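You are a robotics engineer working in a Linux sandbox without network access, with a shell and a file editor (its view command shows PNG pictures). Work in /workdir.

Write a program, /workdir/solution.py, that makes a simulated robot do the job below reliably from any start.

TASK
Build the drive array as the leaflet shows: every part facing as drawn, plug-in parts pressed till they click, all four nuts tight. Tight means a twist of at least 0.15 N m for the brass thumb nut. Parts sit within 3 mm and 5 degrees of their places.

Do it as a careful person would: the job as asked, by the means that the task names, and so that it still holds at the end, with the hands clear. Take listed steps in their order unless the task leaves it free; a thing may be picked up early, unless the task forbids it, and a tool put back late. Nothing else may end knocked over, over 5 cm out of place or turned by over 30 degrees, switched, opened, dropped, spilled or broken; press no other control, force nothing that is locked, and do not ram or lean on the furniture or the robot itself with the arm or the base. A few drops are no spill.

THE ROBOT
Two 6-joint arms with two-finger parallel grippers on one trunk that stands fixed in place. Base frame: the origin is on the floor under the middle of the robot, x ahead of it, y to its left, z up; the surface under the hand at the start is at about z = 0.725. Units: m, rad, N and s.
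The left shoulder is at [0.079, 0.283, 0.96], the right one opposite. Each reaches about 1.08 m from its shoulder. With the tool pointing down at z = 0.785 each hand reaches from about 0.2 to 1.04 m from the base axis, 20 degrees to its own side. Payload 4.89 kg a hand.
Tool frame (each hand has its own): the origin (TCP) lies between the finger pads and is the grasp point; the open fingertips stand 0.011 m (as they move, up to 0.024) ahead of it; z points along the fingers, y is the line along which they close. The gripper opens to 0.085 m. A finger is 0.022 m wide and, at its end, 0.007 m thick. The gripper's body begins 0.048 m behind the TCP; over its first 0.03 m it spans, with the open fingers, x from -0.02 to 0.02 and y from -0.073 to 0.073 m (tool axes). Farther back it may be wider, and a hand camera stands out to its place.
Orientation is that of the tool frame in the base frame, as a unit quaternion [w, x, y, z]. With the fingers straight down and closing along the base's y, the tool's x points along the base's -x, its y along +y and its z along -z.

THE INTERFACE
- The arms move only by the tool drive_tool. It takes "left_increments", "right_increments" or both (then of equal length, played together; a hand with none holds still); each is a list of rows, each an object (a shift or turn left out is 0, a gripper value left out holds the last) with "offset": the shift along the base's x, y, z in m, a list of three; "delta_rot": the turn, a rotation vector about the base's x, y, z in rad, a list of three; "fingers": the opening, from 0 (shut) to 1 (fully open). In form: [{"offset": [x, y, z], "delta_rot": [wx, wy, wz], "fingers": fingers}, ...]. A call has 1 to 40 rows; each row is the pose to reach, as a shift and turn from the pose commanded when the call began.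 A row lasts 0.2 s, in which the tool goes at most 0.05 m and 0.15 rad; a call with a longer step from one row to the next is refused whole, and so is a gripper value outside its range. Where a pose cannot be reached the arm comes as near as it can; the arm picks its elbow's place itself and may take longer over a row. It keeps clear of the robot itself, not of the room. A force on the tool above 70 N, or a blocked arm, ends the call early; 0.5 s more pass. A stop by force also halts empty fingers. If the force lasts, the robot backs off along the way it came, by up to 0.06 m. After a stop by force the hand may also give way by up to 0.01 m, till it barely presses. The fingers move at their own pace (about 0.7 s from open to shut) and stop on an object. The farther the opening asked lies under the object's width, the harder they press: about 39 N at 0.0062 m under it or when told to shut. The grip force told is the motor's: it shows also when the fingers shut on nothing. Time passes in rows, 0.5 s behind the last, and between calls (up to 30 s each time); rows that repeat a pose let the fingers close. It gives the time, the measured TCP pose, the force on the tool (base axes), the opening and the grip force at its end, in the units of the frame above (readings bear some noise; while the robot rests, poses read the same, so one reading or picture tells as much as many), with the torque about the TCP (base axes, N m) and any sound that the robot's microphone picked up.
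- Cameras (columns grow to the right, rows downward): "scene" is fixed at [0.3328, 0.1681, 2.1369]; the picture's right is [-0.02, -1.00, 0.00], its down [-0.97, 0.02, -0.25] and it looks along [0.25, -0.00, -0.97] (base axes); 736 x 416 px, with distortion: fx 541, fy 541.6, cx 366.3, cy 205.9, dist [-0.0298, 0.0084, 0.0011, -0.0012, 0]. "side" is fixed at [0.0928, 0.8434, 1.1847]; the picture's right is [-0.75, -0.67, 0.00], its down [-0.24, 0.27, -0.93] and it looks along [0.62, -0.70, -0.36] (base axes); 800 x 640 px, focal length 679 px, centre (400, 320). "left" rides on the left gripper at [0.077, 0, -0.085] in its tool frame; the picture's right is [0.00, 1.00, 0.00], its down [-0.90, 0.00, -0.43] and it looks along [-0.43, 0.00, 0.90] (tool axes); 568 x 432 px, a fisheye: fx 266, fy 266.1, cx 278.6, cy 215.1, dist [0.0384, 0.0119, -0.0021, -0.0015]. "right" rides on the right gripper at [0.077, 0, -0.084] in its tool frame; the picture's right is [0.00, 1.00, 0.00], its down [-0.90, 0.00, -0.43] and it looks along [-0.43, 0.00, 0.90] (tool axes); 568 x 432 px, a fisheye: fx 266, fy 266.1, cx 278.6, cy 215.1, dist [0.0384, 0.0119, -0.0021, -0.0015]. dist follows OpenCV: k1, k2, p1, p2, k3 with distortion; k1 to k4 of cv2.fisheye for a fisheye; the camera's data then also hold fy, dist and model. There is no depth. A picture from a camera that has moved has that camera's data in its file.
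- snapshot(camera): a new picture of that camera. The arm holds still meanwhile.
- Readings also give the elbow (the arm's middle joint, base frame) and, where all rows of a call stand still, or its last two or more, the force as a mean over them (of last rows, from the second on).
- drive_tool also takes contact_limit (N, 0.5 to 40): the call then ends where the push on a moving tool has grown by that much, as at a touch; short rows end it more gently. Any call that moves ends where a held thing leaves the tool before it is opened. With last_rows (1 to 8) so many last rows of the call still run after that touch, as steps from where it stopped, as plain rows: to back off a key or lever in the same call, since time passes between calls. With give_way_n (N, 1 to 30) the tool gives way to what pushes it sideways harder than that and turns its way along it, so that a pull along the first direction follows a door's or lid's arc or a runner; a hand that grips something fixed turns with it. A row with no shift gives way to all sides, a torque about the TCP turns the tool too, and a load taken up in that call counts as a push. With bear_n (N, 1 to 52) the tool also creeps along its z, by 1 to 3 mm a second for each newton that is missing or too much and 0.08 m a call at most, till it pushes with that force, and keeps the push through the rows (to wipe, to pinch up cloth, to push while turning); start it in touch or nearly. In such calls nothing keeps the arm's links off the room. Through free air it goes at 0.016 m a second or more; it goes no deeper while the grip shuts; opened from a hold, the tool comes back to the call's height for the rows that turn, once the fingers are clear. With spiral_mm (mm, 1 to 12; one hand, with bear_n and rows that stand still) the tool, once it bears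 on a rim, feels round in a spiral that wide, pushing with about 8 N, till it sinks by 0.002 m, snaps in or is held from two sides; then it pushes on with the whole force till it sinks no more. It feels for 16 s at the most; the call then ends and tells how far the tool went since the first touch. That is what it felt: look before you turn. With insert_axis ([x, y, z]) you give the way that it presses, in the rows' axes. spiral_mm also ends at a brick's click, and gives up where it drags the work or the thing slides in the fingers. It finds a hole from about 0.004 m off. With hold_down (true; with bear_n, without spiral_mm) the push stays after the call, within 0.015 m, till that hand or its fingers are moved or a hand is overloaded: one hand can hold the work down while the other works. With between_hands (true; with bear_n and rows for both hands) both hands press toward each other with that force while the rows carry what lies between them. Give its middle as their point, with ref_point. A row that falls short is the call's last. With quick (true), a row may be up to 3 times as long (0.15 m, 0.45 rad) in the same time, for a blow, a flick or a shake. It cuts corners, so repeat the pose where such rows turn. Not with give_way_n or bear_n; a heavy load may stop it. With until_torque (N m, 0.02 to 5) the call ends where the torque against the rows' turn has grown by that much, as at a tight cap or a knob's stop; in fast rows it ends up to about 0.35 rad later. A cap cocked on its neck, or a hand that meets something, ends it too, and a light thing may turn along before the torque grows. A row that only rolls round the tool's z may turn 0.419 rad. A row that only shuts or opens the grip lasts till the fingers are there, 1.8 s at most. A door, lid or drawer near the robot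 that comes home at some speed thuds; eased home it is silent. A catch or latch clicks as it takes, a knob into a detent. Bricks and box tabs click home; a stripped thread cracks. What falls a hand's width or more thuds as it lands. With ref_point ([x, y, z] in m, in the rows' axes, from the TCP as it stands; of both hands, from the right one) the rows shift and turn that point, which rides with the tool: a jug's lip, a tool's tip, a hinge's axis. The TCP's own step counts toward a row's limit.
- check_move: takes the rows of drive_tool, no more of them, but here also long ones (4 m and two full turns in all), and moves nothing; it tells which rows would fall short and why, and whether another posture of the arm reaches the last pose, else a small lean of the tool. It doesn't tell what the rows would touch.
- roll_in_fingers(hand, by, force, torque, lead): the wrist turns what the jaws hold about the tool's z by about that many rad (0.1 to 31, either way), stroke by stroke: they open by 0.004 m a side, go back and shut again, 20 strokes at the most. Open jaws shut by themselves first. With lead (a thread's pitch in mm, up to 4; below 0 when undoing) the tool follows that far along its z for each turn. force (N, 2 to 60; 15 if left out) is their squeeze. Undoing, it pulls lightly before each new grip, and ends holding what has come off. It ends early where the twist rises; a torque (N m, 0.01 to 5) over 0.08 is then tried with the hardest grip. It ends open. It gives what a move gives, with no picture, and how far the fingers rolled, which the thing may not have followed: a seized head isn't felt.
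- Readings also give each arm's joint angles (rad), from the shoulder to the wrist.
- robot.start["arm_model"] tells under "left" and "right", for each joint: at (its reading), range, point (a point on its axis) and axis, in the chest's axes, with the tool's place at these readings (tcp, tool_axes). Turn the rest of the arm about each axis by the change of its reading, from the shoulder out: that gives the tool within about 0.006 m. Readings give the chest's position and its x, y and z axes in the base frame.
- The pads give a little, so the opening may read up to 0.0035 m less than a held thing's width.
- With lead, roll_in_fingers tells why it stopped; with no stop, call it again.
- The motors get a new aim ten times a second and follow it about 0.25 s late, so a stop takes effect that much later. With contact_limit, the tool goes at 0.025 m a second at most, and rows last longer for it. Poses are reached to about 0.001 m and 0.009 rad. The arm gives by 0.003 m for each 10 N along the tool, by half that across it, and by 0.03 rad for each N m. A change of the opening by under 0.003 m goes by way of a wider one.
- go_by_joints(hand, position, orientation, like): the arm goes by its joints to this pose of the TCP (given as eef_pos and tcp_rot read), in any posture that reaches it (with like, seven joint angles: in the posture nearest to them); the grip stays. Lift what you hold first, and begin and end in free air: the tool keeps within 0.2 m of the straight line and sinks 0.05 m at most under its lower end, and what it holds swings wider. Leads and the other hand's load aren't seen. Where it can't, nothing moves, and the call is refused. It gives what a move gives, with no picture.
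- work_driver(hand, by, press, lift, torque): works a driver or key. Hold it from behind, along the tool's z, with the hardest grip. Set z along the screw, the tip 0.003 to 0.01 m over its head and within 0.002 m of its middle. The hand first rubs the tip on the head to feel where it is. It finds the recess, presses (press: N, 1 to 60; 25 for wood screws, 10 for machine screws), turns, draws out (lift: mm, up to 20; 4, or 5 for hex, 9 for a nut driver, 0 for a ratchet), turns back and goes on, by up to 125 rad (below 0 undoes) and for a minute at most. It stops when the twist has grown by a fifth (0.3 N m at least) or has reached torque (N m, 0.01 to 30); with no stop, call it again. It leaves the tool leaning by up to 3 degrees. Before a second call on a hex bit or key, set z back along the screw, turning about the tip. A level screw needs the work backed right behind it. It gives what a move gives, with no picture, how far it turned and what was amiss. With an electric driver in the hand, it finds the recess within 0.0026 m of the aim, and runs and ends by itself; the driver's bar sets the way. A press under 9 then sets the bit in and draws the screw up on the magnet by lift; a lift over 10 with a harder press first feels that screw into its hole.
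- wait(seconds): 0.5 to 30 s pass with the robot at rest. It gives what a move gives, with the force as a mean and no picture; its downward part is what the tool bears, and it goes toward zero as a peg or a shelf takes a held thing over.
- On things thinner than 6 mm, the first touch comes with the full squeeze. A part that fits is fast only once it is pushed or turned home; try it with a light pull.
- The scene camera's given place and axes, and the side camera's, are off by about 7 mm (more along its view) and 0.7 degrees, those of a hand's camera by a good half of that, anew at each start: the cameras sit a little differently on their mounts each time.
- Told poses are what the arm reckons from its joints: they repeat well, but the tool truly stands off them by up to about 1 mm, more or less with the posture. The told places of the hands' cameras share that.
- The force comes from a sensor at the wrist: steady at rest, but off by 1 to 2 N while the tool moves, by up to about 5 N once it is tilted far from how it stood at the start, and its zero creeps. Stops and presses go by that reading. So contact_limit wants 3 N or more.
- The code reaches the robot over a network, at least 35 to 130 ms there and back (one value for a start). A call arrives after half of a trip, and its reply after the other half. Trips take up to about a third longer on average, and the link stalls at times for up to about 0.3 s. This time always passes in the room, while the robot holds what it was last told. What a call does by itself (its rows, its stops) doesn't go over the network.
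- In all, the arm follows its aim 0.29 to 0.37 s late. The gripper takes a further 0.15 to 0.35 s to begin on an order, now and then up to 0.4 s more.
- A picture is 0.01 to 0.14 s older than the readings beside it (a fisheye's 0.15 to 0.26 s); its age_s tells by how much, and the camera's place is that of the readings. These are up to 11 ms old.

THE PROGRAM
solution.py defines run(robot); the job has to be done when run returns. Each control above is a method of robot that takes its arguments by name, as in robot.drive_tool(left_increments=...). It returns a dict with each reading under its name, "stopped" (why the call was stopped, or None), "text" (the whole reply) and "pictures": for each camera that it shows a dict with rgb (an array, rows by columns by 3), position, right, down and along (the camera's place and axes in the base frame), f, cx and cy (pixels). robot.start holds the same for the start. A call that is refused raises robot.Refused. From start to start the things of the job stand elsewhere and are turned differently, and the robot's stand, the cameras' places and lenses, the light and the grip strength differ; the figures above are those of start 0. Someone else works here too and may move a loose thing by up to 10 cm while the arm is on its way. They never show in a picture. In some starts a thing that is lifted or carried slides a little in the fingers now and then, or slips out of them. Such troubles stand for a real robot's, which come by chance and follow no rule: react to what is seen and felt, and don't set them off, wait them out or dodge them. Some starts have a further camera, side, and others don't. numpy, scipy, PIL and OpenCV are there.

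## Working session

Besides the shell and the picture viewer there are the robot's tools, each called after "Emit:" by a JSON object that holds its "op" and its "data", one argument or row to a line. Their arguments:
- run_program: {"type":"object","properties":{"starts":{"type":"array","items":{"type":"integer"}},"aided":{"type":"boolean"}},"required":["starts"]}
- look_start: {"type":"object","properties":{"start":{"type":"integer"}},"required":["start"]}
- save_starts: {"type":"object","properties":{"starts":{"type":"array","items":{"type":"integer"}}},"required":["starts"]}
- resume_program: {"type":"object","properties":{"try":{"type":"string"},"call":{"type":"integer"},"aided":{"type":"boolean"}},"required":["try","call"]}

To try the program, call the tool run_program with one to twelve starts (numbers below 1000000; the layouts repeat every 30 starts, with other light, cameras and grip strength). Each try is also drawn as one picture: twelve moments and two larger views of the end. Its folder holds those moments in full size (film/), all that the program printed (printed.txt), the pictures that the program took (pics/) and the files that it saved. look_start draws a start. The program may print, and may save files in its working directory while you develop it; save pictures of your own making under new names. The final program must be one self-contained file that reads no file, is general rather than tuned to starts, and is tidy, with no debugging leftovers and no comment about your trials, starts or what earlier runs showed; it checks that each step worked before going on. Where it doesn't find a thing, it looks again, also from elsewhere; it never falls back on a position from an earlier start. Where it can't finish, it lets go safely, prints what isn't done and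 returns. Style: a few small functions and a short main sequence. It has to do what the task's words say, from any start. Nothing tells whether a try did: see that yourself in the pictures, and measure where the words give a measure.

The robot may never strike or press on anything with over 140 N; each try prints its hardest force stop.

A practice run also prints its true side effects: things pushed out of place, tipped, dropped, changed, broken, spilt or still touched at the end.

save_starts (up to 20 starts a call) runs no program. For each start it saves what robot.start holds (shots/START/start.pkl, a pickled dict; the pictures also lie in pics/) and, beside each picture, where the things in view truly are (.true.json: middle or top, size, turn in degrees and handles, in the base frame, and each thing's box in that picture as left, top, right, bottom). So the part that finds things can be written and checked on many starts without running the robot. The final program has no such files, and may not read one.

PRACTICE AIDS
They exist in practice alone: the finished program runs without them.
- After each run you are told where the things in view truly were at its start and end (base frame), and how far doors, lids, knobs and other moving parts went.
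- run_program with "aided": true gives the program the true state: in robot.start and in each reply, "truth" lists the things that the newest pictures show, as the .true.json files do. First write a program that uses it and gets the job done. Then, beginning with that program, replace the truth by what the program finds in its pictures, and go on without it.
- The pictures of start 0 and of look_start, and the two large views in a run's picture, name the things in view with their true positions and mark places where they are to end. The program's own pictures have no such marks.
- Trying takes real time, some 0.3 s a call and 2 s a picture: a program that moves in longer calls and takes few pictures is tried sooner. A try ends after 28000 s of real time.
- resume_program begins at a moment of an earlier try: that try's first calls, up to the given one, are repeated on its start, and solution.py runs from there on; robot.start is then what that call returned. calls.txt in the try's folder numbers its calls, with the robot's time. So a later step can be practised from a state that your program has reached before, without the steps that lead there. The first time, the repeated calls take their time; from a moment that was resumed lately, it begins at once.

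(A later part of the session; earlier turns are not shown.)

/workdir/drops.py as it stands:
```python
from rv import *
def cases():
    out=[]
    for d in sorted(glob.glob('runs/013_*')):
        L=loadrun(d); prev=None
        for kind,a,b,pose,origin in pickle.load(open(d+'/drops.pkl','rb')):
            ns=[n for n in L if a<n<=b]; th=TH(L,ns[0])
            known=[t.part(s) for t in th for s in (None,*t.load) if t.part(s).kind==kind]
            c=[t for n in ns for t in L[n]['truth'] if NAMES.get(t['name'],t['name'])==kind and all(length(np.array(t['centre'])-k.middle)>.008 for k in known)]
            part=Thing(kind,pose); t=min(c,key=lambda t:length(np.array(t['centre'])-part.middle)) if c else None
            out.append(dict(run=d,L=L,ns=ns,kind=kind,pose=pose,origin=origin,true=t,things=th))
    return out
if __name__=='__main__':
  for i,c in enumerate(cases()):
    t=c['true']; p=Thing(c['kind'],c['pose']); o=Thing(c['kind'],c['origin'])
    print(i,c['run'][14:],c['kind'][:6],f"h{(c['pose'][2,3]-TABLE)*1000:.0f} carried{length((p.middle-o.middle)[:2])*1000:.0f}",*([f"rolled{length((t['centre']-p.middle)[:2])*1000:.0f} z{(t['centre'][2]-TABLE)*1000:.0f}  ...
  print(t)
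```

```bash
cd /workdir; ps aux | grep -c t10.py; cat /tmp/a.txt; echo ----; cat /tmp/b.txt; wc -l src/*.py; cat build.sh
```

```text
3
0 nut zNone TNone: z31 T0 75,67 9s
----
1 drive z58 T0: -- [3: 33mm T104 25,53] 65s
3 batter z10 T0: 2mm T6 86,80 7s
5 fan z13 T91: 2mm T80 90,72 8s
   73 src/a_head.py
  248 src/b_models.py
  220 src/c_vision.py
  296 src/c_xfind.py
  137 src/d_arm.py
  258 src/f_plan.py
  227 src/g_bench.py
  331 src/h_steps.py
   30 src/z_main.py
 1820 total
#!/bin/bash
# build.sh: with logging;  build.sh final: without
cd /workdir; cat src/*.py dbg.py > core.py
if [ "$1" = final ]; then cat src/*.py | grep -v '# DBG$' > solution.py; else cp core.py solution.py; fi
```

```bash
cd /workdir; cat src/a_head.py src/b_models.py
```

```text
"""Builds the drive array as its leaflet shows.

Every thing is a small model of coloured solids. The models are fitted to the edges in the
pictures to find the things, and the same models keep the hands clear of them. The kit's own
axes: x to the right, y to the back, z up, with the origin in the middle of the underside.
"""
import collections
import contextlib
import dataclasses
import functools
import itertools

import cv2
import numpy as np
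from scipy.optimize import least_squares
from scipy.spatial.transform import Rotation

MM = 0.001
TABLE = 0.725
X, Y, Z = np.eye(3)


class Trouble(Exception):
    """A step did not work."""


# ---------------------------------------------------------------- poses

def pose_of(place=(0, 0, 0), turn=(0, 0, 0)):
    pose = np.eye(4)
    pose[:3, :3] = Rotation.from_rotvec(turn).as_matrix()
    pose[:3, 3] = place
    return pose


def shifted(pose, shift):
    return pose_of(shift) @ pose


def turned(pose, turn):
    """The pose turned about its own origin, by a rotation vector in the room's axes."""
    return pose_of(pose[:3, 3], turn) @ turn_of(pose)


def carry(pose, points):
    return np.asarray(points) @ pose[:3, :3].T + pose[:3, 3]


def turn_of(pose):
    return shifted(pose, -pose[:3, 3])


def turn_between(start, end):
    return Rotation.from_matrix(end[:3, :3] @ start[:3, :3].T).as_rotvec()


def swing_between(start, end):
    """The shortest turn from one direction to another."""
    normal = np.cross(start, end)
    return unit(normal) * np.arctan2(length(normal), start @ end)


def yaw_of(pose):
    return np.arctan2(pose[1, 0], pose[0, 0])


def unit(vectors):
    return vectors / (np.linalg.norm(vectors, axis=-1, keepdims=True) + 1e-12)


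inverse = np.linalg.inv
length = np.linalg.norm


# ---------------------------------------------------------------- models (sizes in mm)

# Colours as shares of the table's white. UNSEEN solids hide things and are kept clear of,
# but their looks are not relied on.
WHITE, UNSEEN = (1, 1, 1), (np.nan,) * 3
BLACK, DARK, STEEL, BRIGHT = (.12, .12, .12), (.22, .22, .22), (.55, .56, .58), (.8, .8, .82)
GREEN, CREAM, SLATE, BLUE = (.1, .32, .18), (.72, .68, .55), (.3, .37, .47), (.1, .27, .65)
YELLOW, BRASS, COPPER, ORANGE = (.95, .75, .1), (.7, .5, .12), (.55, .25, .12), (.75, .35, .12)
PURPLE, RED, CONTACTS = (.45, .17, .65), (.55, .12, .12), (.45, .38, .2)


def box(x, y, wide, deep, low, high, colour, round_about=-1):
    """A solid: a box, or a cylinder about the given axis."""
    return x - wide / 2, y - deep / 2, low, x + wide / 2, y + deep / 2, high, *colour, round_about


def frame(x, y, wide, deep, low, high, colour, wall=2.5):
    """Four walls, by their outer size."""
    return ([box(x + s * (wide - wall) / 2, y, wall, deep, low, high, colour) for s in (-1, 1)]
            + [box(x, y + s * (deep - wall) / 2, wide, wall, low, high, colour) for s in (-1, 1)])


def guides(x, y, wide, deep, low, high, colour, lips=8):
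    """Two channels that hold an upright part by its ends, by their outer size."""
    return [solid for s in (-1, 1) for solid in (
        box(x + s * (wide - 2.5) / 2, y, 2.5, deep, low, high, colour),
        box(x + s * (wide - lips) / 2, y - deep / 2 + 1, lips, 2, low, high, colour),
        box(x + s * (wide - lips) / 2, y + deep / 2 - 1, lips, 2, low, high, colour))]


def drive_cage(x, y, low, high, colour):
    """Two ribbed walls with four slots between them."""
    ribs = [(-28, 12.5), (0, 12.5), (28, 12.5), (-50.5, 2), (50.5, 2)]
    return [solid for s in (-1, 1) for solid in (
        box(x, y + s * 37.8, 103, 2, low, high, colour),
        *[box(x + at, y + s * 33.5, wide, 7, low, high, colour) for at, wide in ribs])]


class Model:
    """A set of solids."""

    def __init__(self, solids):
        rows = np.array(solids, float)
        self.low, self.high = rows[:, :3] * MM, rows[:, 3:6] * MM
        self.colour, self.round = rows[:, 6:9], rows[:, 9].astype(int)
        self.middles, self.halves = (self.low + self.high) / 2, (self.high - self.low) / 2
        self.middle = (self.low.min(0) + self.high.max(0)) / 2
        self.size = self.high.max(0) - self.low.min(0)
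        self.radius = length(self.size) / 2

    def outline(self):
        """Points along the edges, and the tangents there."""
        seen = np.flatnonzero(np.isfinite(self.colour[:, 0]))
        return np.hsplit(np.vstack([self.edges(i, MM + self.radius / 70) for i in seen]), 2)

    def edges(self, i, spacing):
        middle, half, rows = self.middles[i], self.halves[i], []
        for axis in range(3):
            a, b, c = np.roll(np.diag(half), -axis, axis=0)
            if self.round[i] < 0:
                count = int(2 * half[axis] / spacing)
                rows += [[*(middle + a * (2 * k + 1 - count) / count + b * s + c * t), *unit(a)]
                         for k in range(count) for s in (-1, 1) for t in (-1, 1)]
            elif self.round[i] == axis:
                for t in np.linspace(0, 2 * np.pi, max(12, int(7 * length(b) / spacing)), False):
                    rows += [[*(middle + a * s + b * np.cos(t) + c * np.sin(t)),
                              *unit(c * np.cos(t) - b * np.sin(t))] for s in (-1, 1)]
        return np.reshape(rows, (-1, 6))


POSTS = [(-106, 71), (106, -71), (106, 71), (-106, -71)]
SOLIDS = {
    'base': [
        box(0, 0, 200, 130, 0, 3, UNSEEN), box(0, 0, 231, 161, 3, 21.5, DARK),
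        box(0, 0, 229.5, 159.5, 21, 22.6, GREEN),
        box(66.2, 28, 30, 30, 22, 26, BRIGHT),
        *frame(66.1, 28, 44.6, 44.6, 22, 31.5, BLACK, 2), *frame(66.1, 64.1, 55.3, 23.7, 22, 32.5, BLACK),
        *[solid for y in (-5.2, -26.2) for solid in (
            box(64, y, 72, 8.5, 22, 32.5, CREAM), *guides(64, y, 74.5, 10, 22, 42.5, CREAM, 6))],
        box(64, -47.2, 48, 6.4, 22, 32.5, BLACK), *guides(64, -47.3, 76, 7.7, 22, 50.5, BLACK, 6),
        *frame(64, -69.6, 17.4, 10, 22, 35.5, BRIGHT, 2),
        *guides(-65, 50, 67, 21.6, 22, 51.5, BLACK), *guides(3, 50, 67, 21.6, 22, 51.5, BLACK),
        *guides(-38.2, -66.1, 119, 13, 22, 51.5, BLACK), *drive_cage(-40.2, -12, 22, 67, STEEL),
        *[box(x, -12, 9.8, 48.6, 22, 26.5, BLACK) for x in (-82, -54, -26, 2)],
        *[box(x, y, 11, 11, 22, 136, UNSEEN, 2) for x, y in POSTS],
        *[box(x, y, 6, 6, 136, 149, UNSEEN, 2) for x, y in POSTS]],
    'tray': [
        box(0, 0, 168, 150, 0, 8, SLATE), *guides(0, 60, 119, 12, 8, 20, SLATE),
        *[solid for x in (-41, 41) for solid in guides(x, 22, 67, 21, 8, 20, SLATE, 6)],
        *[solid for x in (-41, 41) for solid in guides(x, -56, 75, 10, 8, 20, SLATE)],
        *guides(-38, -20, 76, 8, 8, 20, SLATE), *frame(42, -20, 18, 11, 8, 18, SLATE)],
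    'rack': [box(0, 0, 124, 86, 0, 8, SLATE), box(0, 0, 84, 60, 7, 8.2, BLACK), *drive_cage(0, 0, 8, 24, SLATE)],
    'battery': [box(0, 0, 50, 18, 0, 20, YELLOW), box(17.5, 0, 5, 18.4, 3, 20.2, BLACK)],
    'memory module': [box(0, 0, 68, 4, 5, 30, BLUE), box(0, 0, 68, 1.6, 0, 5, CONTACTS),
                      box(0, -2, 35, 0.2, 10, 24, BRIGHT)],
    'heat sink': [box(0, 0, 40, 40, 0, 24, COPPER)],
    'boot stick': [box(0, 0, 17, 8, 12, 41, PURPLE), box(0, 0, 12, 4.5, 0, 12, BRIGHT),
                   box(0, -4, 8, 0.2, 18, 36, BRIGHT)],
    'controller card': [box(0, 0, 70, 1.6, 0, 54, RED), box(-12, -4, 30, 7, 15, 47, UNSEEN),
                        box(0, 0, 42, 1.7, 0, 4, CONTACTS), box(20, -1, 12, 1, 31, 43, BLACK)],
    'fan': [box(0, 0, 60, 15, 0, 60, BLACK), box(0, -7.5, 20, 0.4, 20, 40, ORANGE, 1)],
    'dust filter': [box(0, 0, 112, 6, 0, 56, WHITE), box(0, 0, 104, 6.2, 4, 52, DARK)],
    'drive': [box(0, 0, 9.5, 70, 0, 100, (.9, .9, .92)), box(4.5, 0, 0.6, 70, 0, 100, (.2, .26, .24)),
              box(-4.5, 0, 0.6, 70, 0, 82, (.62, .62, .62)), box(-4.5, 0, 0.6, 70, 82, 100, (.2, .38, .6))],
    'top plate': [
        box(0, 0, 230, 160, 0, 3, STEEL), box(0, 0, 93, 13, 20, 28, BLACK),
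        *[box(x, 0, 12, 13, 3, 20, BLACK) for x in (-40, 40)],
        *[box(x, y, 4, 36, 2, 3.1, BLACK) for x in range(-81, 82, 9) for y in (-42, 42)],
        *[box(x, y, 8, 8, 0, 3.1, UNSEEN, 2) for x, y in POSTS]],
    'nut': [box(0, 0, 22, 22, 6, 14, BRASS, 2), box(0, 0, 15, 15, 0, 6, BRASS, 2),
            box(0, 0, 6, 6, -0.1, 14.1, BLACK, 2)],
    'leaflet': [
        box(0, 0, 420, 300, -30, 0, WHITE), box(121, -105, 96, 66, 0, 0.1, STEEL),
        *[box(x, -30, 4, 258, 0, 0.1, DARK) for x in (-202, 40, 202)],
        *[box(x, 13, 4, 172, 0, 0.1, DARK) for x in (-121, -40, 121)],
        *[box(0, y, 404, 4, 0, 0.1, DARK) for y in (-142, -56, 30, 117)]],
    'wall': [box(0, 350, 4000, 60, 0, 2000, WHITE)],
}

# How many turns about the upright leave a part as it was.
SYMMETRY = {'heat sink': 2, 'top plate': 2, 'nut': 8}

# The turns that lay a part on each of its sides; the first leaves it upright.
RESTS = np.array([pose_of(turn=np.pi / 2 * turn) for turn in (0 * X, X, -X, Y, -Y, 2 * X)])
NUT_RESTS = np.array([pose_of(turn=lean * X) for lean in (0, 1.04, np.pi / 2, np.pi)])

# What the tray and the rack hold, and where (mm).
HOLDS = {
    'tray': (('memory module', -41, -56, 8), ('memory module', 41, -56, 8),
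             ('controller card', -38, -20, 8), ('boot stick', 42, -20, 8), ('dust filter', 0, 60, 8)),
    'rack': tuple(('drive', x, 0, 8) for x in (-42, -14, 14, 42)),
}


@functools.cache
def model_of(kind, load=()):
    """A thing's model, together with the parts that it carries."""
    return Model(SOLIDS[kind] + [np.add(solid, [*place, *place, 0, 0, 0, 0])
                                 for part, *place in load for solid in SOLIDS[part]])


def fingertip(opening):
    """How far the fingertips stand ahead of the TCP (m) at this opening (m)."""
    return np.sqrt(0.0575 ** 2 - (opening / 2 - 0.0057) ** 2) - 0.033


@functools.cache
def gripper(opening):
    """The hand's solids in the tool frame."""
    pad, tip, swing = opening / 2 / MM, fingertip(opening) / MM, opening / 0.085
    solids = [box(0, 0, 40, 76, -100, -48, UNSEEN), box(-43, 0, 26, 30, -118, -80, UNSEEN),
              box(55, 0, 46, 10, -125, -102, UNSEEN), box(0, 0, 76, 44, -290, -98, UNSEEN),
              box(0, 0, 44, 76, -290, -98, UNSEEN), box(0, 0, 62, 62, -290, -98, UNSEEN)]
    outer = np.linspace((pad + 25, tip - 50), (55.5 + 7 * swing, -65 - 22 * swing), 7)
    inner = np.linspace((pad + 8, tip - 44), (13, -76), 7)
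    for s in (-1, 1):
        solids += [box(0, s * (pad + 3.6), 22, 7.2, tip - 10, tip, UNSEEN),
                   box(0, s * (pad + 6), 22, 12, tip - 38, tip - 10, UNSEEN),
                   box(0, s * (pad + 14), 30, 20, tip - 52, tip - 38, UNSEEN),
                   *[box(0, s * y, 39, 14, z - 7, z + 7, UNSEEN) for y, z in inner[:5]],
                   box(0, s * 45, 30, 20, -92, -60, UNSEEN),
                   *[box(0, s * y, 30, 15, z - 7, z + 7, UNSEEN) for y, z in outer]]
    return Model(solids)


CAMERA_BOX = Model([box(82, 0, 38, 28, -115, -81, UNSEEN)])


class Thing:
    """A thing at a pose. Its load lists the parts that it carries, as (kind, x, y, z).

    A fallen part may lie any way, and on top of other things.
    """

    def __init__(self, kind, pose, load=(), shape=None, fallen=False):
        self.kind, self.pose, self.load, self.shape, self.fallen = kind, pose, load, shape, fallen
        self.album = []  # views of it without a load, each with the pose that it then had

    @property
    def model(self):
        return self.shape or model_of(self.kind, self.load)

    @property
    def middle(self):
        return carry(self.pose, self.model.middle)

    @property
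    def rest(self):
        """Which of the RESTS the thing is nearest to."""
        return int(np.argmax(RESTS[:, 2, :3] @ self.pose[2, :3]))

    def at(self, pose):
        return Thing(self.kind, pose, self.load, self.shape, self.fallen)

    def part(self, slot):
        """The part in a slot of this thing, or, with no slot, the thing itself."""
        return Thing(slot[0], self.pose @ pose_of(np.array(slot[1:]) * MM)) if slot else self


def cast(origin, rays, things):
    """How far each ray goes, and the colour that it meets."""
    depth, colour = np.full(len(rays), np.inf), np.ones((len(rays), 3))
    for thing in things:
        model, towards = thing.model, thing.middle - origin
        near = np.flatnonzero(length(np.cross(rays, towards), axis=1) < model.radius)
        if not near.size:
            continue
        start = carry(inverse(thing.pose), origin)
        way = (rays[near] @ thing.pose[:3, :3]).T[:, :, None] + 1e-12
        a, b = (model.low - start).T[:, None] / way, (model.high - start).T[:, None] / way
        enter, leave = np.minimum(a, b).max(0), np.maximum(a, b).min(0)
        for i in np.flatnonzero(model.round >= 0):
            across = np.arange(3) != model.round[i]
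            off, flat = (start - model.middles[i])[across], way[across, :, 0]
            square = (flat ** 2).sum(0)
            closest = -off @ flat / square
            chord = closest ** 2 - (off @ off - model.halves[i][across][0] ** 2) / square
            chord = np.sign(chord) * np.sqrt(abs(chord))
            enter[:, i] = np.maximum(enter[:, i], closest - chord)
            leave[:, i] = np.minimum(leave[:, i], closest + chord)
        enter[(enter > leave) | (enter < 0)] = np.inf
        first, reach = enter.argmin(1), enter.min(1)
        nearer = reach < depth[near]
        depth[near[nearer]], colour[near[nearer]] = reach[nearer], model.colour[first[nearer]]
    return depth, colour


def gap(thing, others, enough=0.02):
    """The least gap between a thing and the others (below 0 where they overlap)."""
    least, mine, middles = enough, thing.pose[:3, :3].T, carry(thing.pose, thing.model.middles)
    for other in others:
        theirs, model = other.pose[:3, :3].T, other.model
        apart = abs(carry(inverse(other.pose), middles) - model.middle) - model.size / 2
        near = (apart - thing.model.halves @ abs(mine @ theirs.T)).max(1) < least
        if near.any():
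            crossed = np.cross(mine[:, None], theirs).reshape(9, 3)
            axes = np.vstack([mine, theirs, unit(crossed[length(crossed, axis=1) > 0.01])]).T
            apart = (middles[near] @ axes)[:, None] - carry(other.pose, model.middles) @ axes
            spans = (thing.model.halves[near] @ abs(mine @ axes))[:, None] + model.halves @ abs(theirs @ axes)
            least = min(least, (abs(apart) - spans).max(2).min())
    return least


def lowest(things):
    return min((carry(thing.pose, thing.model.middles)[:, 2]
                - thing.model.halves @ abs(thing.pose[2, :3])).min() for thing in things)
```

```bash
cd /workdir; cat src/c_vision.py
```

```text
# ---------------------------------------------------------------- fitting models to pictures

class View:
    """A picture, scaled so that the table is white, with its camera."""

    def __init__(self, picture, mount=None, hands=()):
        self.told = pose_of(picture['position'])
        self.told[:3, :3] = Rotation.from_matrix(
            np.column_stack([picture[axis] for axis in ('right', 'down', 'along')])).as_matrix()
        self.pose, self.hands = self.told if mount is None else self.told @ mount, list(hands)
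        self.focus = np.array([picture['f'], picture.get('fy', picture['f'])])
        self.centre = np.array([picture['cx'], picture['cy']])
        self.fisheye = picture.get('model') == 'fisheye'
        self.dist = np.array(picture.get('dist', np.zeros(5)), float)
        rgb = cv2.GaussianBlur(picture['rgb'].astype(np.float32), (0, 0), 0.7)
        pixels = rgb[::4, ::4].reshape(-1, 3)
        lightness = pixels.min(1)
        low, high = np.percentile(lightness, (80, 92))
        self.image = rgb / np.median(pixels[(lightness >= low) & (lightness <= high)], axis=0)

    @property
    def eye(self):
        return self.pose[:3, 3]

    def distort(self, flat):
        """Points of the ideal picture plane as the lens shows them."""
        k, square = self.dist, (flat ** 2).sum(-1, keepdims=True)
        if self.fisheye:
            return flat * (1 + square * (k[0] + square * (k[1] + square * (k[2] + square * k[3]))))
        return (flat * (1 + square * (k[0] + square * (k[1] + square * k[4])))
                + 2 * flat * (flat @ k[[3, 2]])[..., None] + square * k[[3, 2]])

    def project(self, points):
        local = (points - self.eye) @ self.pose[:3, :3]
        flat, ahead = local[..., :2], local[..., 2:]
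        if self.fisheye:
            flat = unit(flat) * np.arctan2(length(flat, axis=-1, keepdims=True), ahead)
        else:
            flat = flat / np.maximum(ahead, 1e-3)
        return self.distort(flat) * self.focus + self.centre

    def rays(self, pixels):
        shown = flat = (pixels - self.centre) / self.focus
        for _ in range(6):
            flat = flat + shown - self.distort(flat)
        angle = length(flat, axis=-1, keepdims=True)
        angle = angle if self.fisheye else np.arctan(angle)
        return np.concatenate([unit(flat) * np.sin(angle), np.cos(angle)], -1) @ self.pose[:3, :3].T

    def inside(self, pixels):
        inside = ((pixels > 3) & (pixels < np.array(self.image.shape[1::-1]) - 4)).all(-1)
        return inside & (length(pixels - self.centre, axis=-1) < 280) if self.fisheye else inside

    def colours(self, pixels):
        pixels = np.asarray(pixels, np.float32)
        return cv2.remap(self.image, pixels, None, cv2.INTER_LINEAR, borderMode=cv2.BORDER_REPLICATE)

    def shows(self, points):
        """The colour seen towards each point, and whether it is in the picture."""
        pixels = self.project(points)
        return self.colours(pixels.reshape(-1, *pixels.shape[-2:])).reshape(points.shape), self.inside(pixels)

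    def meets(self, rays, things):
        """How far each ray goes, and the colour that it meets: as in a thing's album, where that shows it."""
        depth, colour = cast(self.eye, rays, [*things, *self.hands])
        for thing in (thing for thing in things if thing.album):
            unloaded, into = Thing(thing.kind, thing.pose), inverse(thing.pose)
            todo = np.flatnonzero(np.isfinite(depth) & (cast(self.eye, rays, [unloaded])[0] == depth))
            for view, then in sorted(thing.album, key=lambda old: length(old[0].eye - carry(old[1] @ into, self.eye))):
                if todo.size:
                    points = carry(then @ into, self.eye + rays[todo] * depth[todo, None])
                    seen, inside = view.shows(points)
                    shown = inside & ~view.expects(points, [unloaded.at(then)])[0]
                    colour[todo[shown]], todo = seen[shown], todo[~shown]
        return depth, colour

    def expects(self, points, things):
        """For each point: whether the things hide it, the colour they show, how steeply it is seen."""
        away = points - self.eye
        depth, colour = self.meets(unit(away).reshape(-1, 3), things)
        hidden = depth.reshape(away.shape[:-1]) < length(away, axis=-1) - 0.005
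        return hidden, colour.reshape(away.shape), -unit(away)[..., 2]


class Edges:
    """The edge points of a thing that a view should show, with the change of colour at each."""

    def __init__(self, view, thing, others):
        local, tangents = thing.model.outline
        points = carry(thing.pose, local)
        pixels = view.project(points)
        along = view.project(points + 1e-4 * tangents @ thing.pose[:3, :3].T) - pixels
        normals = unit(along[:, ::-1] * (1, -1))
        scene, keep = [thing, *others, *view.hands], np.flatnonzero(view.inside(pixels))
        away = points[keep] - view.eye
        keep = keep[cast(view.eye, unit(away), scene)[0] > length(away, axis=1) - 0.4 * MM]
        before, after = (cast(view.eye, view.rays(pixels[keep] + s * normals[keep]), scene)[1]
                         for s in (-0.8, 0.8))
        clear = length(after - before, axis=1) > 0.1
        self.view, self.change = view, (after - before)[clear]
        self.local, self.normals = local[keep[clear]], normals[keep[clear]]

    def offsets(self, pose):
        return (self.view.project(carry(pose, self.local)) * self.normals).sum(1)

    def profile(self, pose, span):
        """How well the picture shows each edge, at half-pixel steps across it (0 to 1)."""
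        steps = np.arange(-span - 2, span + 3)[:, None] / 2
        pixels = self.view.project(carry(pose, self.local))[:, None] + steps * self.normals[:, None]
        colours = self.view.colours(pixels)
        change = np.einsum('nsc,nc->ns', colours[:, 4:] - colours[:, :-4], unit(self.change))
        return np.maximum(change, 0) / (abs(change) + 0.04 + 0.15 * length(self.change, axis=1)[:, None])

    def nearest(self, pose, span):
        """The offset (pixels) and strength of the best edge near each point."""
        profile = self.profile(pose, span + 1)
        steps = np.arange(-span, span + 1)
        left, middle, right = profile[:, :-2], profile[:, 1:-1], profile[:, 2:]
        peaks = middle * ((middle >= left) & (middle > right))
        best = (peaks * (1 - 0.5 * (steps / span) ** 2)).argmax(1)
        rows = np.arange(len(best)), best
        fine = (right - left)[rows] / np.maximum((2 * middle - left - right)[rows], 1e-6) / 2
        return (steps[best] + np.clip(fine, -0.5, 0.5)) / 2, peaks[rows]


def visible_edges(thing, views, others):
    return [edges for view in views if len((edges := Edges(view, thing, others)).local)]


def moved(thing, freedoms, amounts):
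    """The thing's pose after shifts and turns about its middle (rows of six, the room's axes)."""
    step = amounts @ freedoms
    return pose_of(thing.middle + step[:3], step[3:]) @ shifted(thing.pose, -thing.middle)


def slopes(thing, seen, freedoms):
    """How far each edge point moves across its edge for each freedom (pixels)."""
    return np.vstack([np.column_stack([
        (edges.offsets(moved(thing, freedoms, 0.01 * one)) - edges.offsets(thing.pose)) / 0.01
        for one in np.eye(len(freedoms))]) for edges in seen])


def search(thing, views, others, freedoms):
    """Tries a grid over up to three freedoms; gives the best pose and its mean edge strength."""
    seen = visible_edges(thing, views, others)
    if sum(len(edges.local) for edges in seen) < 12:
        return thing, 0.0
    slope = slopes(thing, seen, freedoms)
    counts = np.clip(np.percentile(abs(slope), 90, axis=0) / 1.2, 1, 9 if len(freedoms) > 2 else 35)
    grid = np.array(list(itertools.product(*[np.linspace(-1, 1, 2 * int(n) + 1) for n in counts])))
    span, every = int(min(2 * abs(slope).sum(1).max(), 120)) + 2, len(slope) // 400 + 1
    profile = np.vstack([edges.profile(thing.pose, span) for edges in seen])[::every]
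    at = np.clip(np.rint(2 * grid @ slope[::every].T).astype(int) + span, 0, 2 * span)
    scores = profile[np.arange(len(profile)), at].mean(1)
    return thing.at(moved(thing, freedoms, grid[scores.argmax()])), scores.max()


def weighted_step(slope, offsets, strengths, sofar):
    """A robust least-squares step, drawn gently towards the first guess."""
    step = np.zeros(slope.shape[1])
    for scale in (2.0, 1.0, 0.7, 0.7):
        weights = strengths ** 2 / (1 + ((offsets - slope @ step) / scale) ** 2) ** 2
        step = np.linalg.solve(slope.T * weights @ slope + np.eye(len(step)),
                               slope.T * weights @ offsets - sofar)
    return step


def refine(thing, views, others, freedoms):
    """Settles the model on the edges; gives it and the share of its edges that are found."""
    sofar = np.zeros(len(freedoms))
    for span in (7, 5, 3):
        seen = visible_edges(thing, views, others)
        if sum(len(edges.local) for edges in seen) < 12:
            return thing, 0.0
        for _ in range(2):
            offsets, strengths = np.hstack([edges.nearest(thing.pose, span) for edges in seen])
            slope = slopes(thing, seen, freedoms)
            step = weighted_step(slope, offsets, strengths, sofar)
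            thing, sofar = thing.at(moved(thing, freedoms, step)), sofar + step
    return thing, np.mean((abs(offsets - slope @ step) < 1.2) & (strengths > 0.35))


def on_table(shift, turn):
    return np.diag([shift, shift, 0, 0, 0, turn])[[0, 1, 5]]


def any_way(shift, turn):
    return np.diag([shift] * 3 + [turn] * 3)


def fit(thing, views, others, freedoms):
    """Settles the model both from where it is and from the best place of a grid; gives the better fit."""
    searched = search(search(thing, views, others, freedoms)[0], views, others, freedoms / 4)[0]
    return max((refine(one, views, others, freedoms) for one in (searched, thing)), key=lambda pair: pair[1])


def calibrate(views, thing, others):
    """Finds the camera's error on its mount, and the thing's pose, from views from several sides."""
    marks = []
    for view in views:
        seen = fit(thing, [view], others, on_table(0.016, 0.05))[0]
        seen, share = refine(seen, [view], others, any_way(0.005, 0.02))
        if share > 0.45:
            edges = Edges(view, seen, others)
            offsets, strengths = edges.nearest(seen.pose, 3)
            marks.append((edges, edges.offsets(seen.pose) + offsets, strengths))
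    if len(marks) < 3:
        raise Trouble(f'the {thing.kind} is not seen well enough')

    def misses(amounts):
        pose = moved(thing, on_table(1, 1), amounts[6:])
        for view in views:
            view.pose = view.told @ pose_of(amounts[:3], amounts[3:6])
        return np.concatenate([amounts[:6] / 0.002, *[
            (edges.offsets(pose) - found) * strengths for edges, found, strengths in marks]])

    amounts = least_squares(misses, np.zeros(9), x_scale=0.01).x
    amounts = least_squares(misses, amounts, x_scale=0.01, loss='cauchy', f_scale=0.5).x
    return pose_of(amounts[:3], amounts[3:6]), thing.at(moved(thing, on_table(1, 1), amounts[6:]))
```

```bash
cd /workdir; cat src/c_xfind.py
```

```text
# ---------------------------------------------------------------- finding things

# The patch that gives a thing away: its colour, its height and its half width (mm).
MARKS = {'base': (GREEN, 23, 70), 'tray': (SLATE, 8, 60), 'rack': (SLATE, 30, 50),
         'top plate': (STEEL, 3, 60), 'heat sink': (COPPER, 18, 16), 'battery': (YELLOW, 15, 11),
         'fan': (BLACK, 35, 14), 'nut': (BRASS, 11, 8), 'memory module': (BLUE, 12, 18),
         'boot stick': (PURPLE, 12, 9), 'controller card': (RED, 12, 25), 'dust filter': (DARK, 12, 30),
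         'drive': ((.3, .36, .38), 15, 30)}
LEANS = {'fan': (0, 1.05, -1.05)}
PITCHES = {'rack': 0.028, 'top plate': 0.009}
SURE, CERTAIN = 0.35, {'fan': 0.7, 'rack': 0.38}
SPREAD = np.random.default_rng(0).uniform(-0.5, 0.5, (600, 3))


def spots_in(thing, count, margin=0.0):
    return carry(thing.pose, thing.model.middle + (thing.model.size + margin) * SPREAD[:count])


def table_grid(centre, reach, cell, height=0.0):
    steps = np.arange(-reach, reach + cell / 2, cell)
    return np.stack(np.meshgrid(centre[0] + steps, centre[1] + steps, TABLE + height), -1)[:, :, 0]


def tone(colours):
    """Hue and saturation, with lightness counting for less."""
    level = np.mean(colours, -1, keepdims=True)
    return np.concatenate([(colours - level) / (level + 0.1), 0.4 * np.log(level + 0.1)], -1)


def likeness(seen, colour, behind):
    """Near 1 where what is seen differs from what lies behind as the colour does, else near 0."""
    change, expected = tone(seen) - tone(behind), tone(colour) - tone(behind)
    aligned = np.maximum((unit(change) * unit(expected)).sum(-1), 0) ** 8
    ratio = length(change, axis=-1) / (length(expected, axis=-1) + 0.02)
    return aligned * np.minimum(np.minimum(1.6 * ratio, 2 / (ratio + 0.01)), 1)


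def agreement(thing, views, others):
    """How well the pictures show the thing's colours in its place (0 to 1)."""
    spots, likes = spots_in(thing, 600), []
    for view in views:
        colour, behind = view.expects(spots, [thing, *others])[1], view.expects(spots, others)[1]
        seen, inside = view.shows(spots)
        telling, glint = length(colour - behind, axis=1) > 0.15, seen.mean(1) > 1.03
        likes += list(likeness(seen, colour, behind)[inside & telling & ~glint])
    return np.mean(likes) if len(likes) > 30 else 0.0


def in_sight(thing, view, others):
    """The share of a thing that a view shows."""
    spots = spots_in(thing, 60)
    return np.mean(view.shows(spots)[1] & ~view.expects(spots, others)[0])


def bare(places, radius, views, others):
    """The share of a ring around each place that shows the white table or a known thing."""
    angles = np.linspace(0, 2 * np.pi, 12, False)[:, None]
    rings = places[:, None] * (1, 1, 0) + radius * (np.cos(angles) * X + np.sin(angles) * Y) + TABLE * Z
    white, weight = 0.0, 0.01
    for view in views:
        (seen, inside), (hidden, behind, steep) = view.shows(rings), view.expects(rings, others)
        worth = inside * np.where(hidden, 0.2, 1) * steep * np.isfinite(behind[..., 0])
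        white += worth * (hidden | (seen.min(-1) > np.maximum(0.55, 0.8 * seen.max(-1))))
        weight += worth
    return (white / weight).mean(1)


def standing_out(kind, views, others, grid, cell):
    """How much more the pictures show a kind's colour at each place than around it."""
    (colour, _, half), like, weight = MARKS[kind], 0, 0.3
    for view in views:
        (seen, inside), (hidden, behind, steep) = view.shows(grid), view.expects(grid, others)
        like += (inside & ~hidden) * steep * np.nan_to_num(likeness(seen, np.array(colour), behind))
        weight += (inside & ~hidden) * steep
    near, wide = (cv2.GaussianBlur(like / weight, (0, 0), spread * half * MM / cell) for spread in (0.7, 2.2))
    return near - 1.3 * wide


def patches(thing, views, others, centre, reach):
    """The places, likeliest first, of a thing's patch of colour that no other thing accounts for."""
    _, height, half = MARKS[thing.kind]
    cell, heights = max(half * MM / 3, reach / 120), np.array([12, 35, 60, 85] if thing.fallen else [height]) * MM
    layers = [standing_out(thing.kind, views, others, table_grid(centre, reach, cell, up), cell) for up in heights]
    best, grid = np.max(layers, 0), table_grid(centre, reach, cell) + heights[np.argmax(layers, 0), None] * Z
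    peaks = (best == cv2.dilate(best, np.ones((7, 7)))) & (best > 0.015)
    places = grid[peaks][np.argsort(-best[peaks])]
    return places[bare(places, thing.model.radius + 0.015, views, others) > 0.3] if len(places) else []


def placed(thing, middle, turn):
    return thing.at(pose_of(middle) @ turn @ pose_of(-thing.model.middle))


def stood(thing, place, turn):
    """The thing turned as given, with its middle over a place, resting at the table's height."""
    return placed(thing, place + (TABLE - lowest([placed(thing, place, turn)])) * Z, turn)


def askew(thing):
    """The turn that would lay a thing level on its nearest side."""
    return swing_between(thing.pose[:3, :3] @ RESTS[thing.rest, 2, :3], Z)


def settled(thing):
    """The thing laid level, and on the table, if it all but lies so."""
    if length(askew(thing)) < max(0.07, 0.003 / thing.model.radius):
        thing = placed(thing, thing.middle, pose_of(turn=askew(thing)) @ turn_of(thing.pose))
    return stood(thing, thing.middle, turn_of(thing.pose)) if lowest([thing]) < TABLE + 0.0025 else thing


def tumbling(thing, shift, turn):
    """The freedoms of a fallen part. A nut keeps to the rest that it is on."""
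    return any_way(shift, turn)[[0, 1, 2, 5] if thing.kind == 'nut' else slice(6)]


def best_views(thing, views, others):
    """The views that show the most of a thing."""
    worths = [in_sight(thing, view, others) ** 2 / length(thing.middle - view.eye) for view in views]
    count = 5 if thing.kind == 'nut' or thing.fallen else 3
    return [views[k] for k in np.argsort(worths)[::-1][:count] if worths[k] >= 0.4 * max(worths)]


def slid(thing, views, others):
    """The thing slid over the table to where the pictures are most like it, and how like that is."""
    cell, likes = thing.model.radius / 26, 0
    steps, rim = int(14 + 0.01 / cell), 2 * int(0.012 / cell) + 1
    wide = table_grid(thing.middle, (34 + steps) * cell, cell, thing.middle[2] - TABLE)
    near = wide[steps:-steps, steps:-steps]
    for view in views:
        covered = np.isfinite(cast(view.eye, unit(near - view.eye).reshape(-1, 3), [thing])[0])
        covered = cv2.dilate(np.uint8(covered.reshape(near.shape[:2])), np.ones((rim, rim))) > 0
        expected = np.ones(near.shape)
        expected[covered] = view.expects(near[covered], [thing, *others])[1]
        known = np.float32(covered & np.isfinite(expected[..., 0]) & view.shows(near)[1])
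        if known.sum() > 200:
            seen, expected = (cv2.GaussianBlur(np.float32(tone(colours)), (0, 0), 1.2)
                              for colours in (view.shows(wide)[0], np.nan_to_num(expected, nan=0.4)))
            like = cv2.matchTemplate(seen, expected, cv2.TM_CCOEFF_NORMED, mask=known)
            likes += np.where(abs(like) <= 1, like, 0) / len(views)
    row, column = np.subtract(divmod(np.argmax(likes), 2 * steps + 1), steps)
    return thing.at(shifted(thing.pose, cell * np.array([column, row, 0]))), np.max(likes)


def facing(thing, views, others, lead):
    """The thing, which starts with a lead, or the same turned half round: whichever the hues show."""
    twin, spots = thing.at(thing.pose @ pose_of(turn=np.pi * Z)), spots_in(thing, 600)
    for view in views:
        seen, inside = view.shows(spots)
        seen, own, other = (tone(colours)[inside, :3] for colours in (
            seen, *(view.expects(spots, [one, *others])[1] for one in (thing, twin))))
        lead += np.nansum(length(seen - other, axis=1) - length(seen - own, axis=1))
        lead += 2 * np.nansum(seen * (own - other))
    return thing if lead >= 0 else twin


def finned(sink, views):
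    """The heat sink, turned so that its fins run along its y."""
    top, lead = carry(sink.pose, table_grid((0, 0), 0.015, MM, sink.model.size[2] - TABLE)), 0.0
    for view in views:
        seen, inside = view.shows(top)
        along_x, along_y = (np.median(abs(np.diff(seen.sum(-1).mean(axis), 2))) for axis in (0, 1))
        lead += (along_x - along_y) * inside.all()
    return sink if lead >= 0 else sink.at(sink.pose @ pose_of(turn=np.pi / 2 * Z))


def judged(thing, views, others, freedoms, lead=0.0):
    """The thing fitted to the pictures' edges, and how sure it is that it is there (0 to 1)."""
    thing, share = fit(thing, views, others, freedoms)
    if thing.kind in ('rack', 'battery', 'fan') and (twin := facing(thing, views, others, lead)) is not thing:
        thing, share = refine(twin, views, others, freedoms)
    for step in np.array([1, -1]) * PITCHES[thing.kind] if thing.kind in PITCHES else ():
        while (beside := refine(thing.at(thing.pose @ pose_of(step * X)), views, others, freedoms))[1] > share:
            thing, share = beside
    if thing.kind == 'fan' or thing.fallen:
        thing = settled(refine(thing, views, others, tumbling(thing, 0.006, 0.15))[0])
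        thing, share = refine(thing, views, others, freedoms)
    if thing.kind == 'heat sink':
        thing = finned(thing, views)
    thing.parts=(share,agreement(thing, views, others))  # DBG
    return thing, share * np.sqrt(agreement(thing, views, others)) * plausible(thing, views, others)


def plausible(thing, views, others):
    """0 for a thing that is hidden, afloat or inside another; little for a small one amid unknown things."""
    apart = gap(thing, others)
    if apart < -0.012 or min(apart, lowest([thing]) - TABLE) > 0.008:
        return 0.0
    if max(in_sight(thing, view, others) for view in views) < 0.45:
        return 0.0
    ring = bare(thing.middle[None], thing.model.radius + 0.015, views, others)[0]
    return min(ring / 0.85, 1) ** 2 if thing.model.radius < 0.03 else 1.0


def colour_gauge(view, others, place, reach):
    """A function that tells how much better a thing near a place accounts for the colours than the others do."""
    corners = view.project(place + reach * np.vstack([np.eye(3), -np.eye(3)]))
    low, high = np.clip([corners.min(0), corners.max(0)], 0, view.image.shape[1::-1])
    pixels = np.stack(np.meshgrid(*np.linspace(low, high, 56).T), -1)
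    rays, inside = view.rays(pixels).reshape(-1, 3), view.inside(pixels).ravel()
    farthest, behind = view.meets(rays, others)
    known = tone(behind)
    changes = tone(view.colours(pixels)).reshape(-1, 4) - known

    def gain(thing, worst):
        depth, colour = cast(view.eye, rays, [thing])
        hit = inside & (depth < farthest)
        change, expected = changes[hit], tone(colour[hit]) - known[hit]
        ratio = np.clip((change * expected).sum(1) / ((expected ** 2).sum(1) + 1e-6), 0.5, 1.4)[:, None]
        before, after = np.minimum(length([change, change - ratio * expected], axis=2), 0.5)
        return np.nansum(np.maximum(before - after, worst))

    return gain


def climbed(things, merit, random):
    """The best of the things after random steps uphill; the steps shrink, and so does the field."""
    field = [(merit(thing), thing) for thing in things]
    for count, scale in zip(np.repeat((24, 12, 6, 3, 1), 3), np.geomspace(1, 0.04, 15)):
        field = sorted(field, key=lambda pair: -pair[0])[:count]
        for k in np.arange(96) % count:
            best, thing = field[k]
            freedoms = tumbling(thing, thing.model.radius / 7, 0.3)
            thing = thing.at(moved(thing, freedoms, scale * random.normal(size=len(freedoms))))
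            thing = thing.at(shifted(thing.pose, max(TABLE - lowest([thing]), 0) * Z))
            if (worth := merit(thing)) > best:
                field[k] = worth, thing
    return field[0][1]


def tumbled(thing, place, views, others):
    """The part, lying any way near a place, as it best accounts for the pictures' colours.

    Of poses that look alike, the one that is least turned from the part's last is taken.
    """
    random, nut = np.random.default_rng(0), thing.kind == 'nut'
    gauges = [colour_gauge(view, others, place, thing.model.radius + 0.03) for view in views]

    def merit(one, worst):
        return sum(gauge(one, worst) for gauge in gauges) * (1 - 0.012 * length(turn_between(thing.pose, one.pose)))

    def strewn(middle, scatter, lean, count):
        return [placed(thing, middle + random.uniform(-scatter, scatter, 3), pose_of(turn=random.uniform(0, 7) * Z)
                       @ pose_of(turn=random.uniform(-lean, lean) * X) @ random.choice(NUT_RESTS if nut else RESTS))
                for _ in range(count)]

    starts = strewn(place, 0.02, 0, 500) + strewn(place, 0.02, 0 if nut else 0.8, 500)
    best = climbed(starts, lambda one: merit(one, -0.1), random)
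    starts = strewn(best.middle, MM, 0, 200) if nut else [
        placed(thing, best.middle, turn_of(best.pose) @ pose_of(turn=turn))
        for turn in Rotation.create_group('O').as_rotvec()]
    return climbed(starts, lambda one: merit(one, -0.5), random)


def find_at(thing, place, views, others):
    """The thing as it fits best near a place, turned any way, and how sure that is."""
    turns, radius, found = 24, thing.model.radius, [(thing, 0.0)]
    if thing.fallen:
        seen, sure = judged(tumbled(thing, place, views, others), views, others, on_table(0.004, 0.1), lead=25)
        found.append((seen, 1.3 * sure))
    for lean in LEANS.get(thing.kind, [0]):
        if max(sure for _, sure in found) > 0.7:
            break
        guesses = [stood(thing, place, pose_of(turn=2 * np.pi * k / turns * Z) @ pose_of(turn=lean * X))
                   for k in range(turns // SYMMETRY.get(thing.kind, 1))]
        for shown, keep in ((views[:2], 6), (views, 3)):
            ranked = sorted((slid(guess, shown, others) for guess in guesses), key=lambda pair: -pair[1])
            guesses = [guess for guess, like in ranked[:keep] if like > max(0.2, 0.8 * ranked[0][1])]
        found += [judged(guess, views, others, on_table(0.004 + radius / 20, np.pi / turns)) for guess in guesses]
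    return max(found, key=lambda pair: pair[1])


def find_all(thing, count, views, others, centre, reach):
    """Up to so many things of a kind within reach of a place on the table."""
    certain, likely = [], []
    thing.spare=[]  # DBG
    for place in patches(thing, views, others, centre, reach)[:6 + 3 * count]:
        if len(certain) < count and all(length(place - one.middle) > one.model.radius for one in certain):
            shown = best_views(stood(thing, place, np.eye(4)), views, others + certain)
            one, sure = find_at(thing, place, shown, others + certain)
            if sure > CERTAIN.get(thing.kind, 0.45):
                certain.append(one)
            elif sure > SURE:
                likely.append((sure, one))
            else: thing.spare.append(one)  # DBG
    found = certain + [one for _, one in sorted(likely, key=lambda pair: -pair[0])]
    thing.spare+=found[count:]  # DBG
    return [one for k, one in enumerate(found) if gap(one, found[:k]) > -0.006][:count]


def find_leaflet(base, views, offsets):
    """The leaflet, which leans back behind the base, near one of these offsets along it."""
    upright = base.pose @ pose_of((0, 0.126, 0), 1.016 * X) @ pose_of(0.15 * Y)
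    leeway = np.hstack([base.pose[:3, :2].T * [[0.025], [0.02]], np.zeros((2, 3))])
    return max((search(Thing('leaflet', upright @ pose_of(x * X)), views, [base], leeway)
                for x in offsets), key=lambda found: found[1])[0]
```

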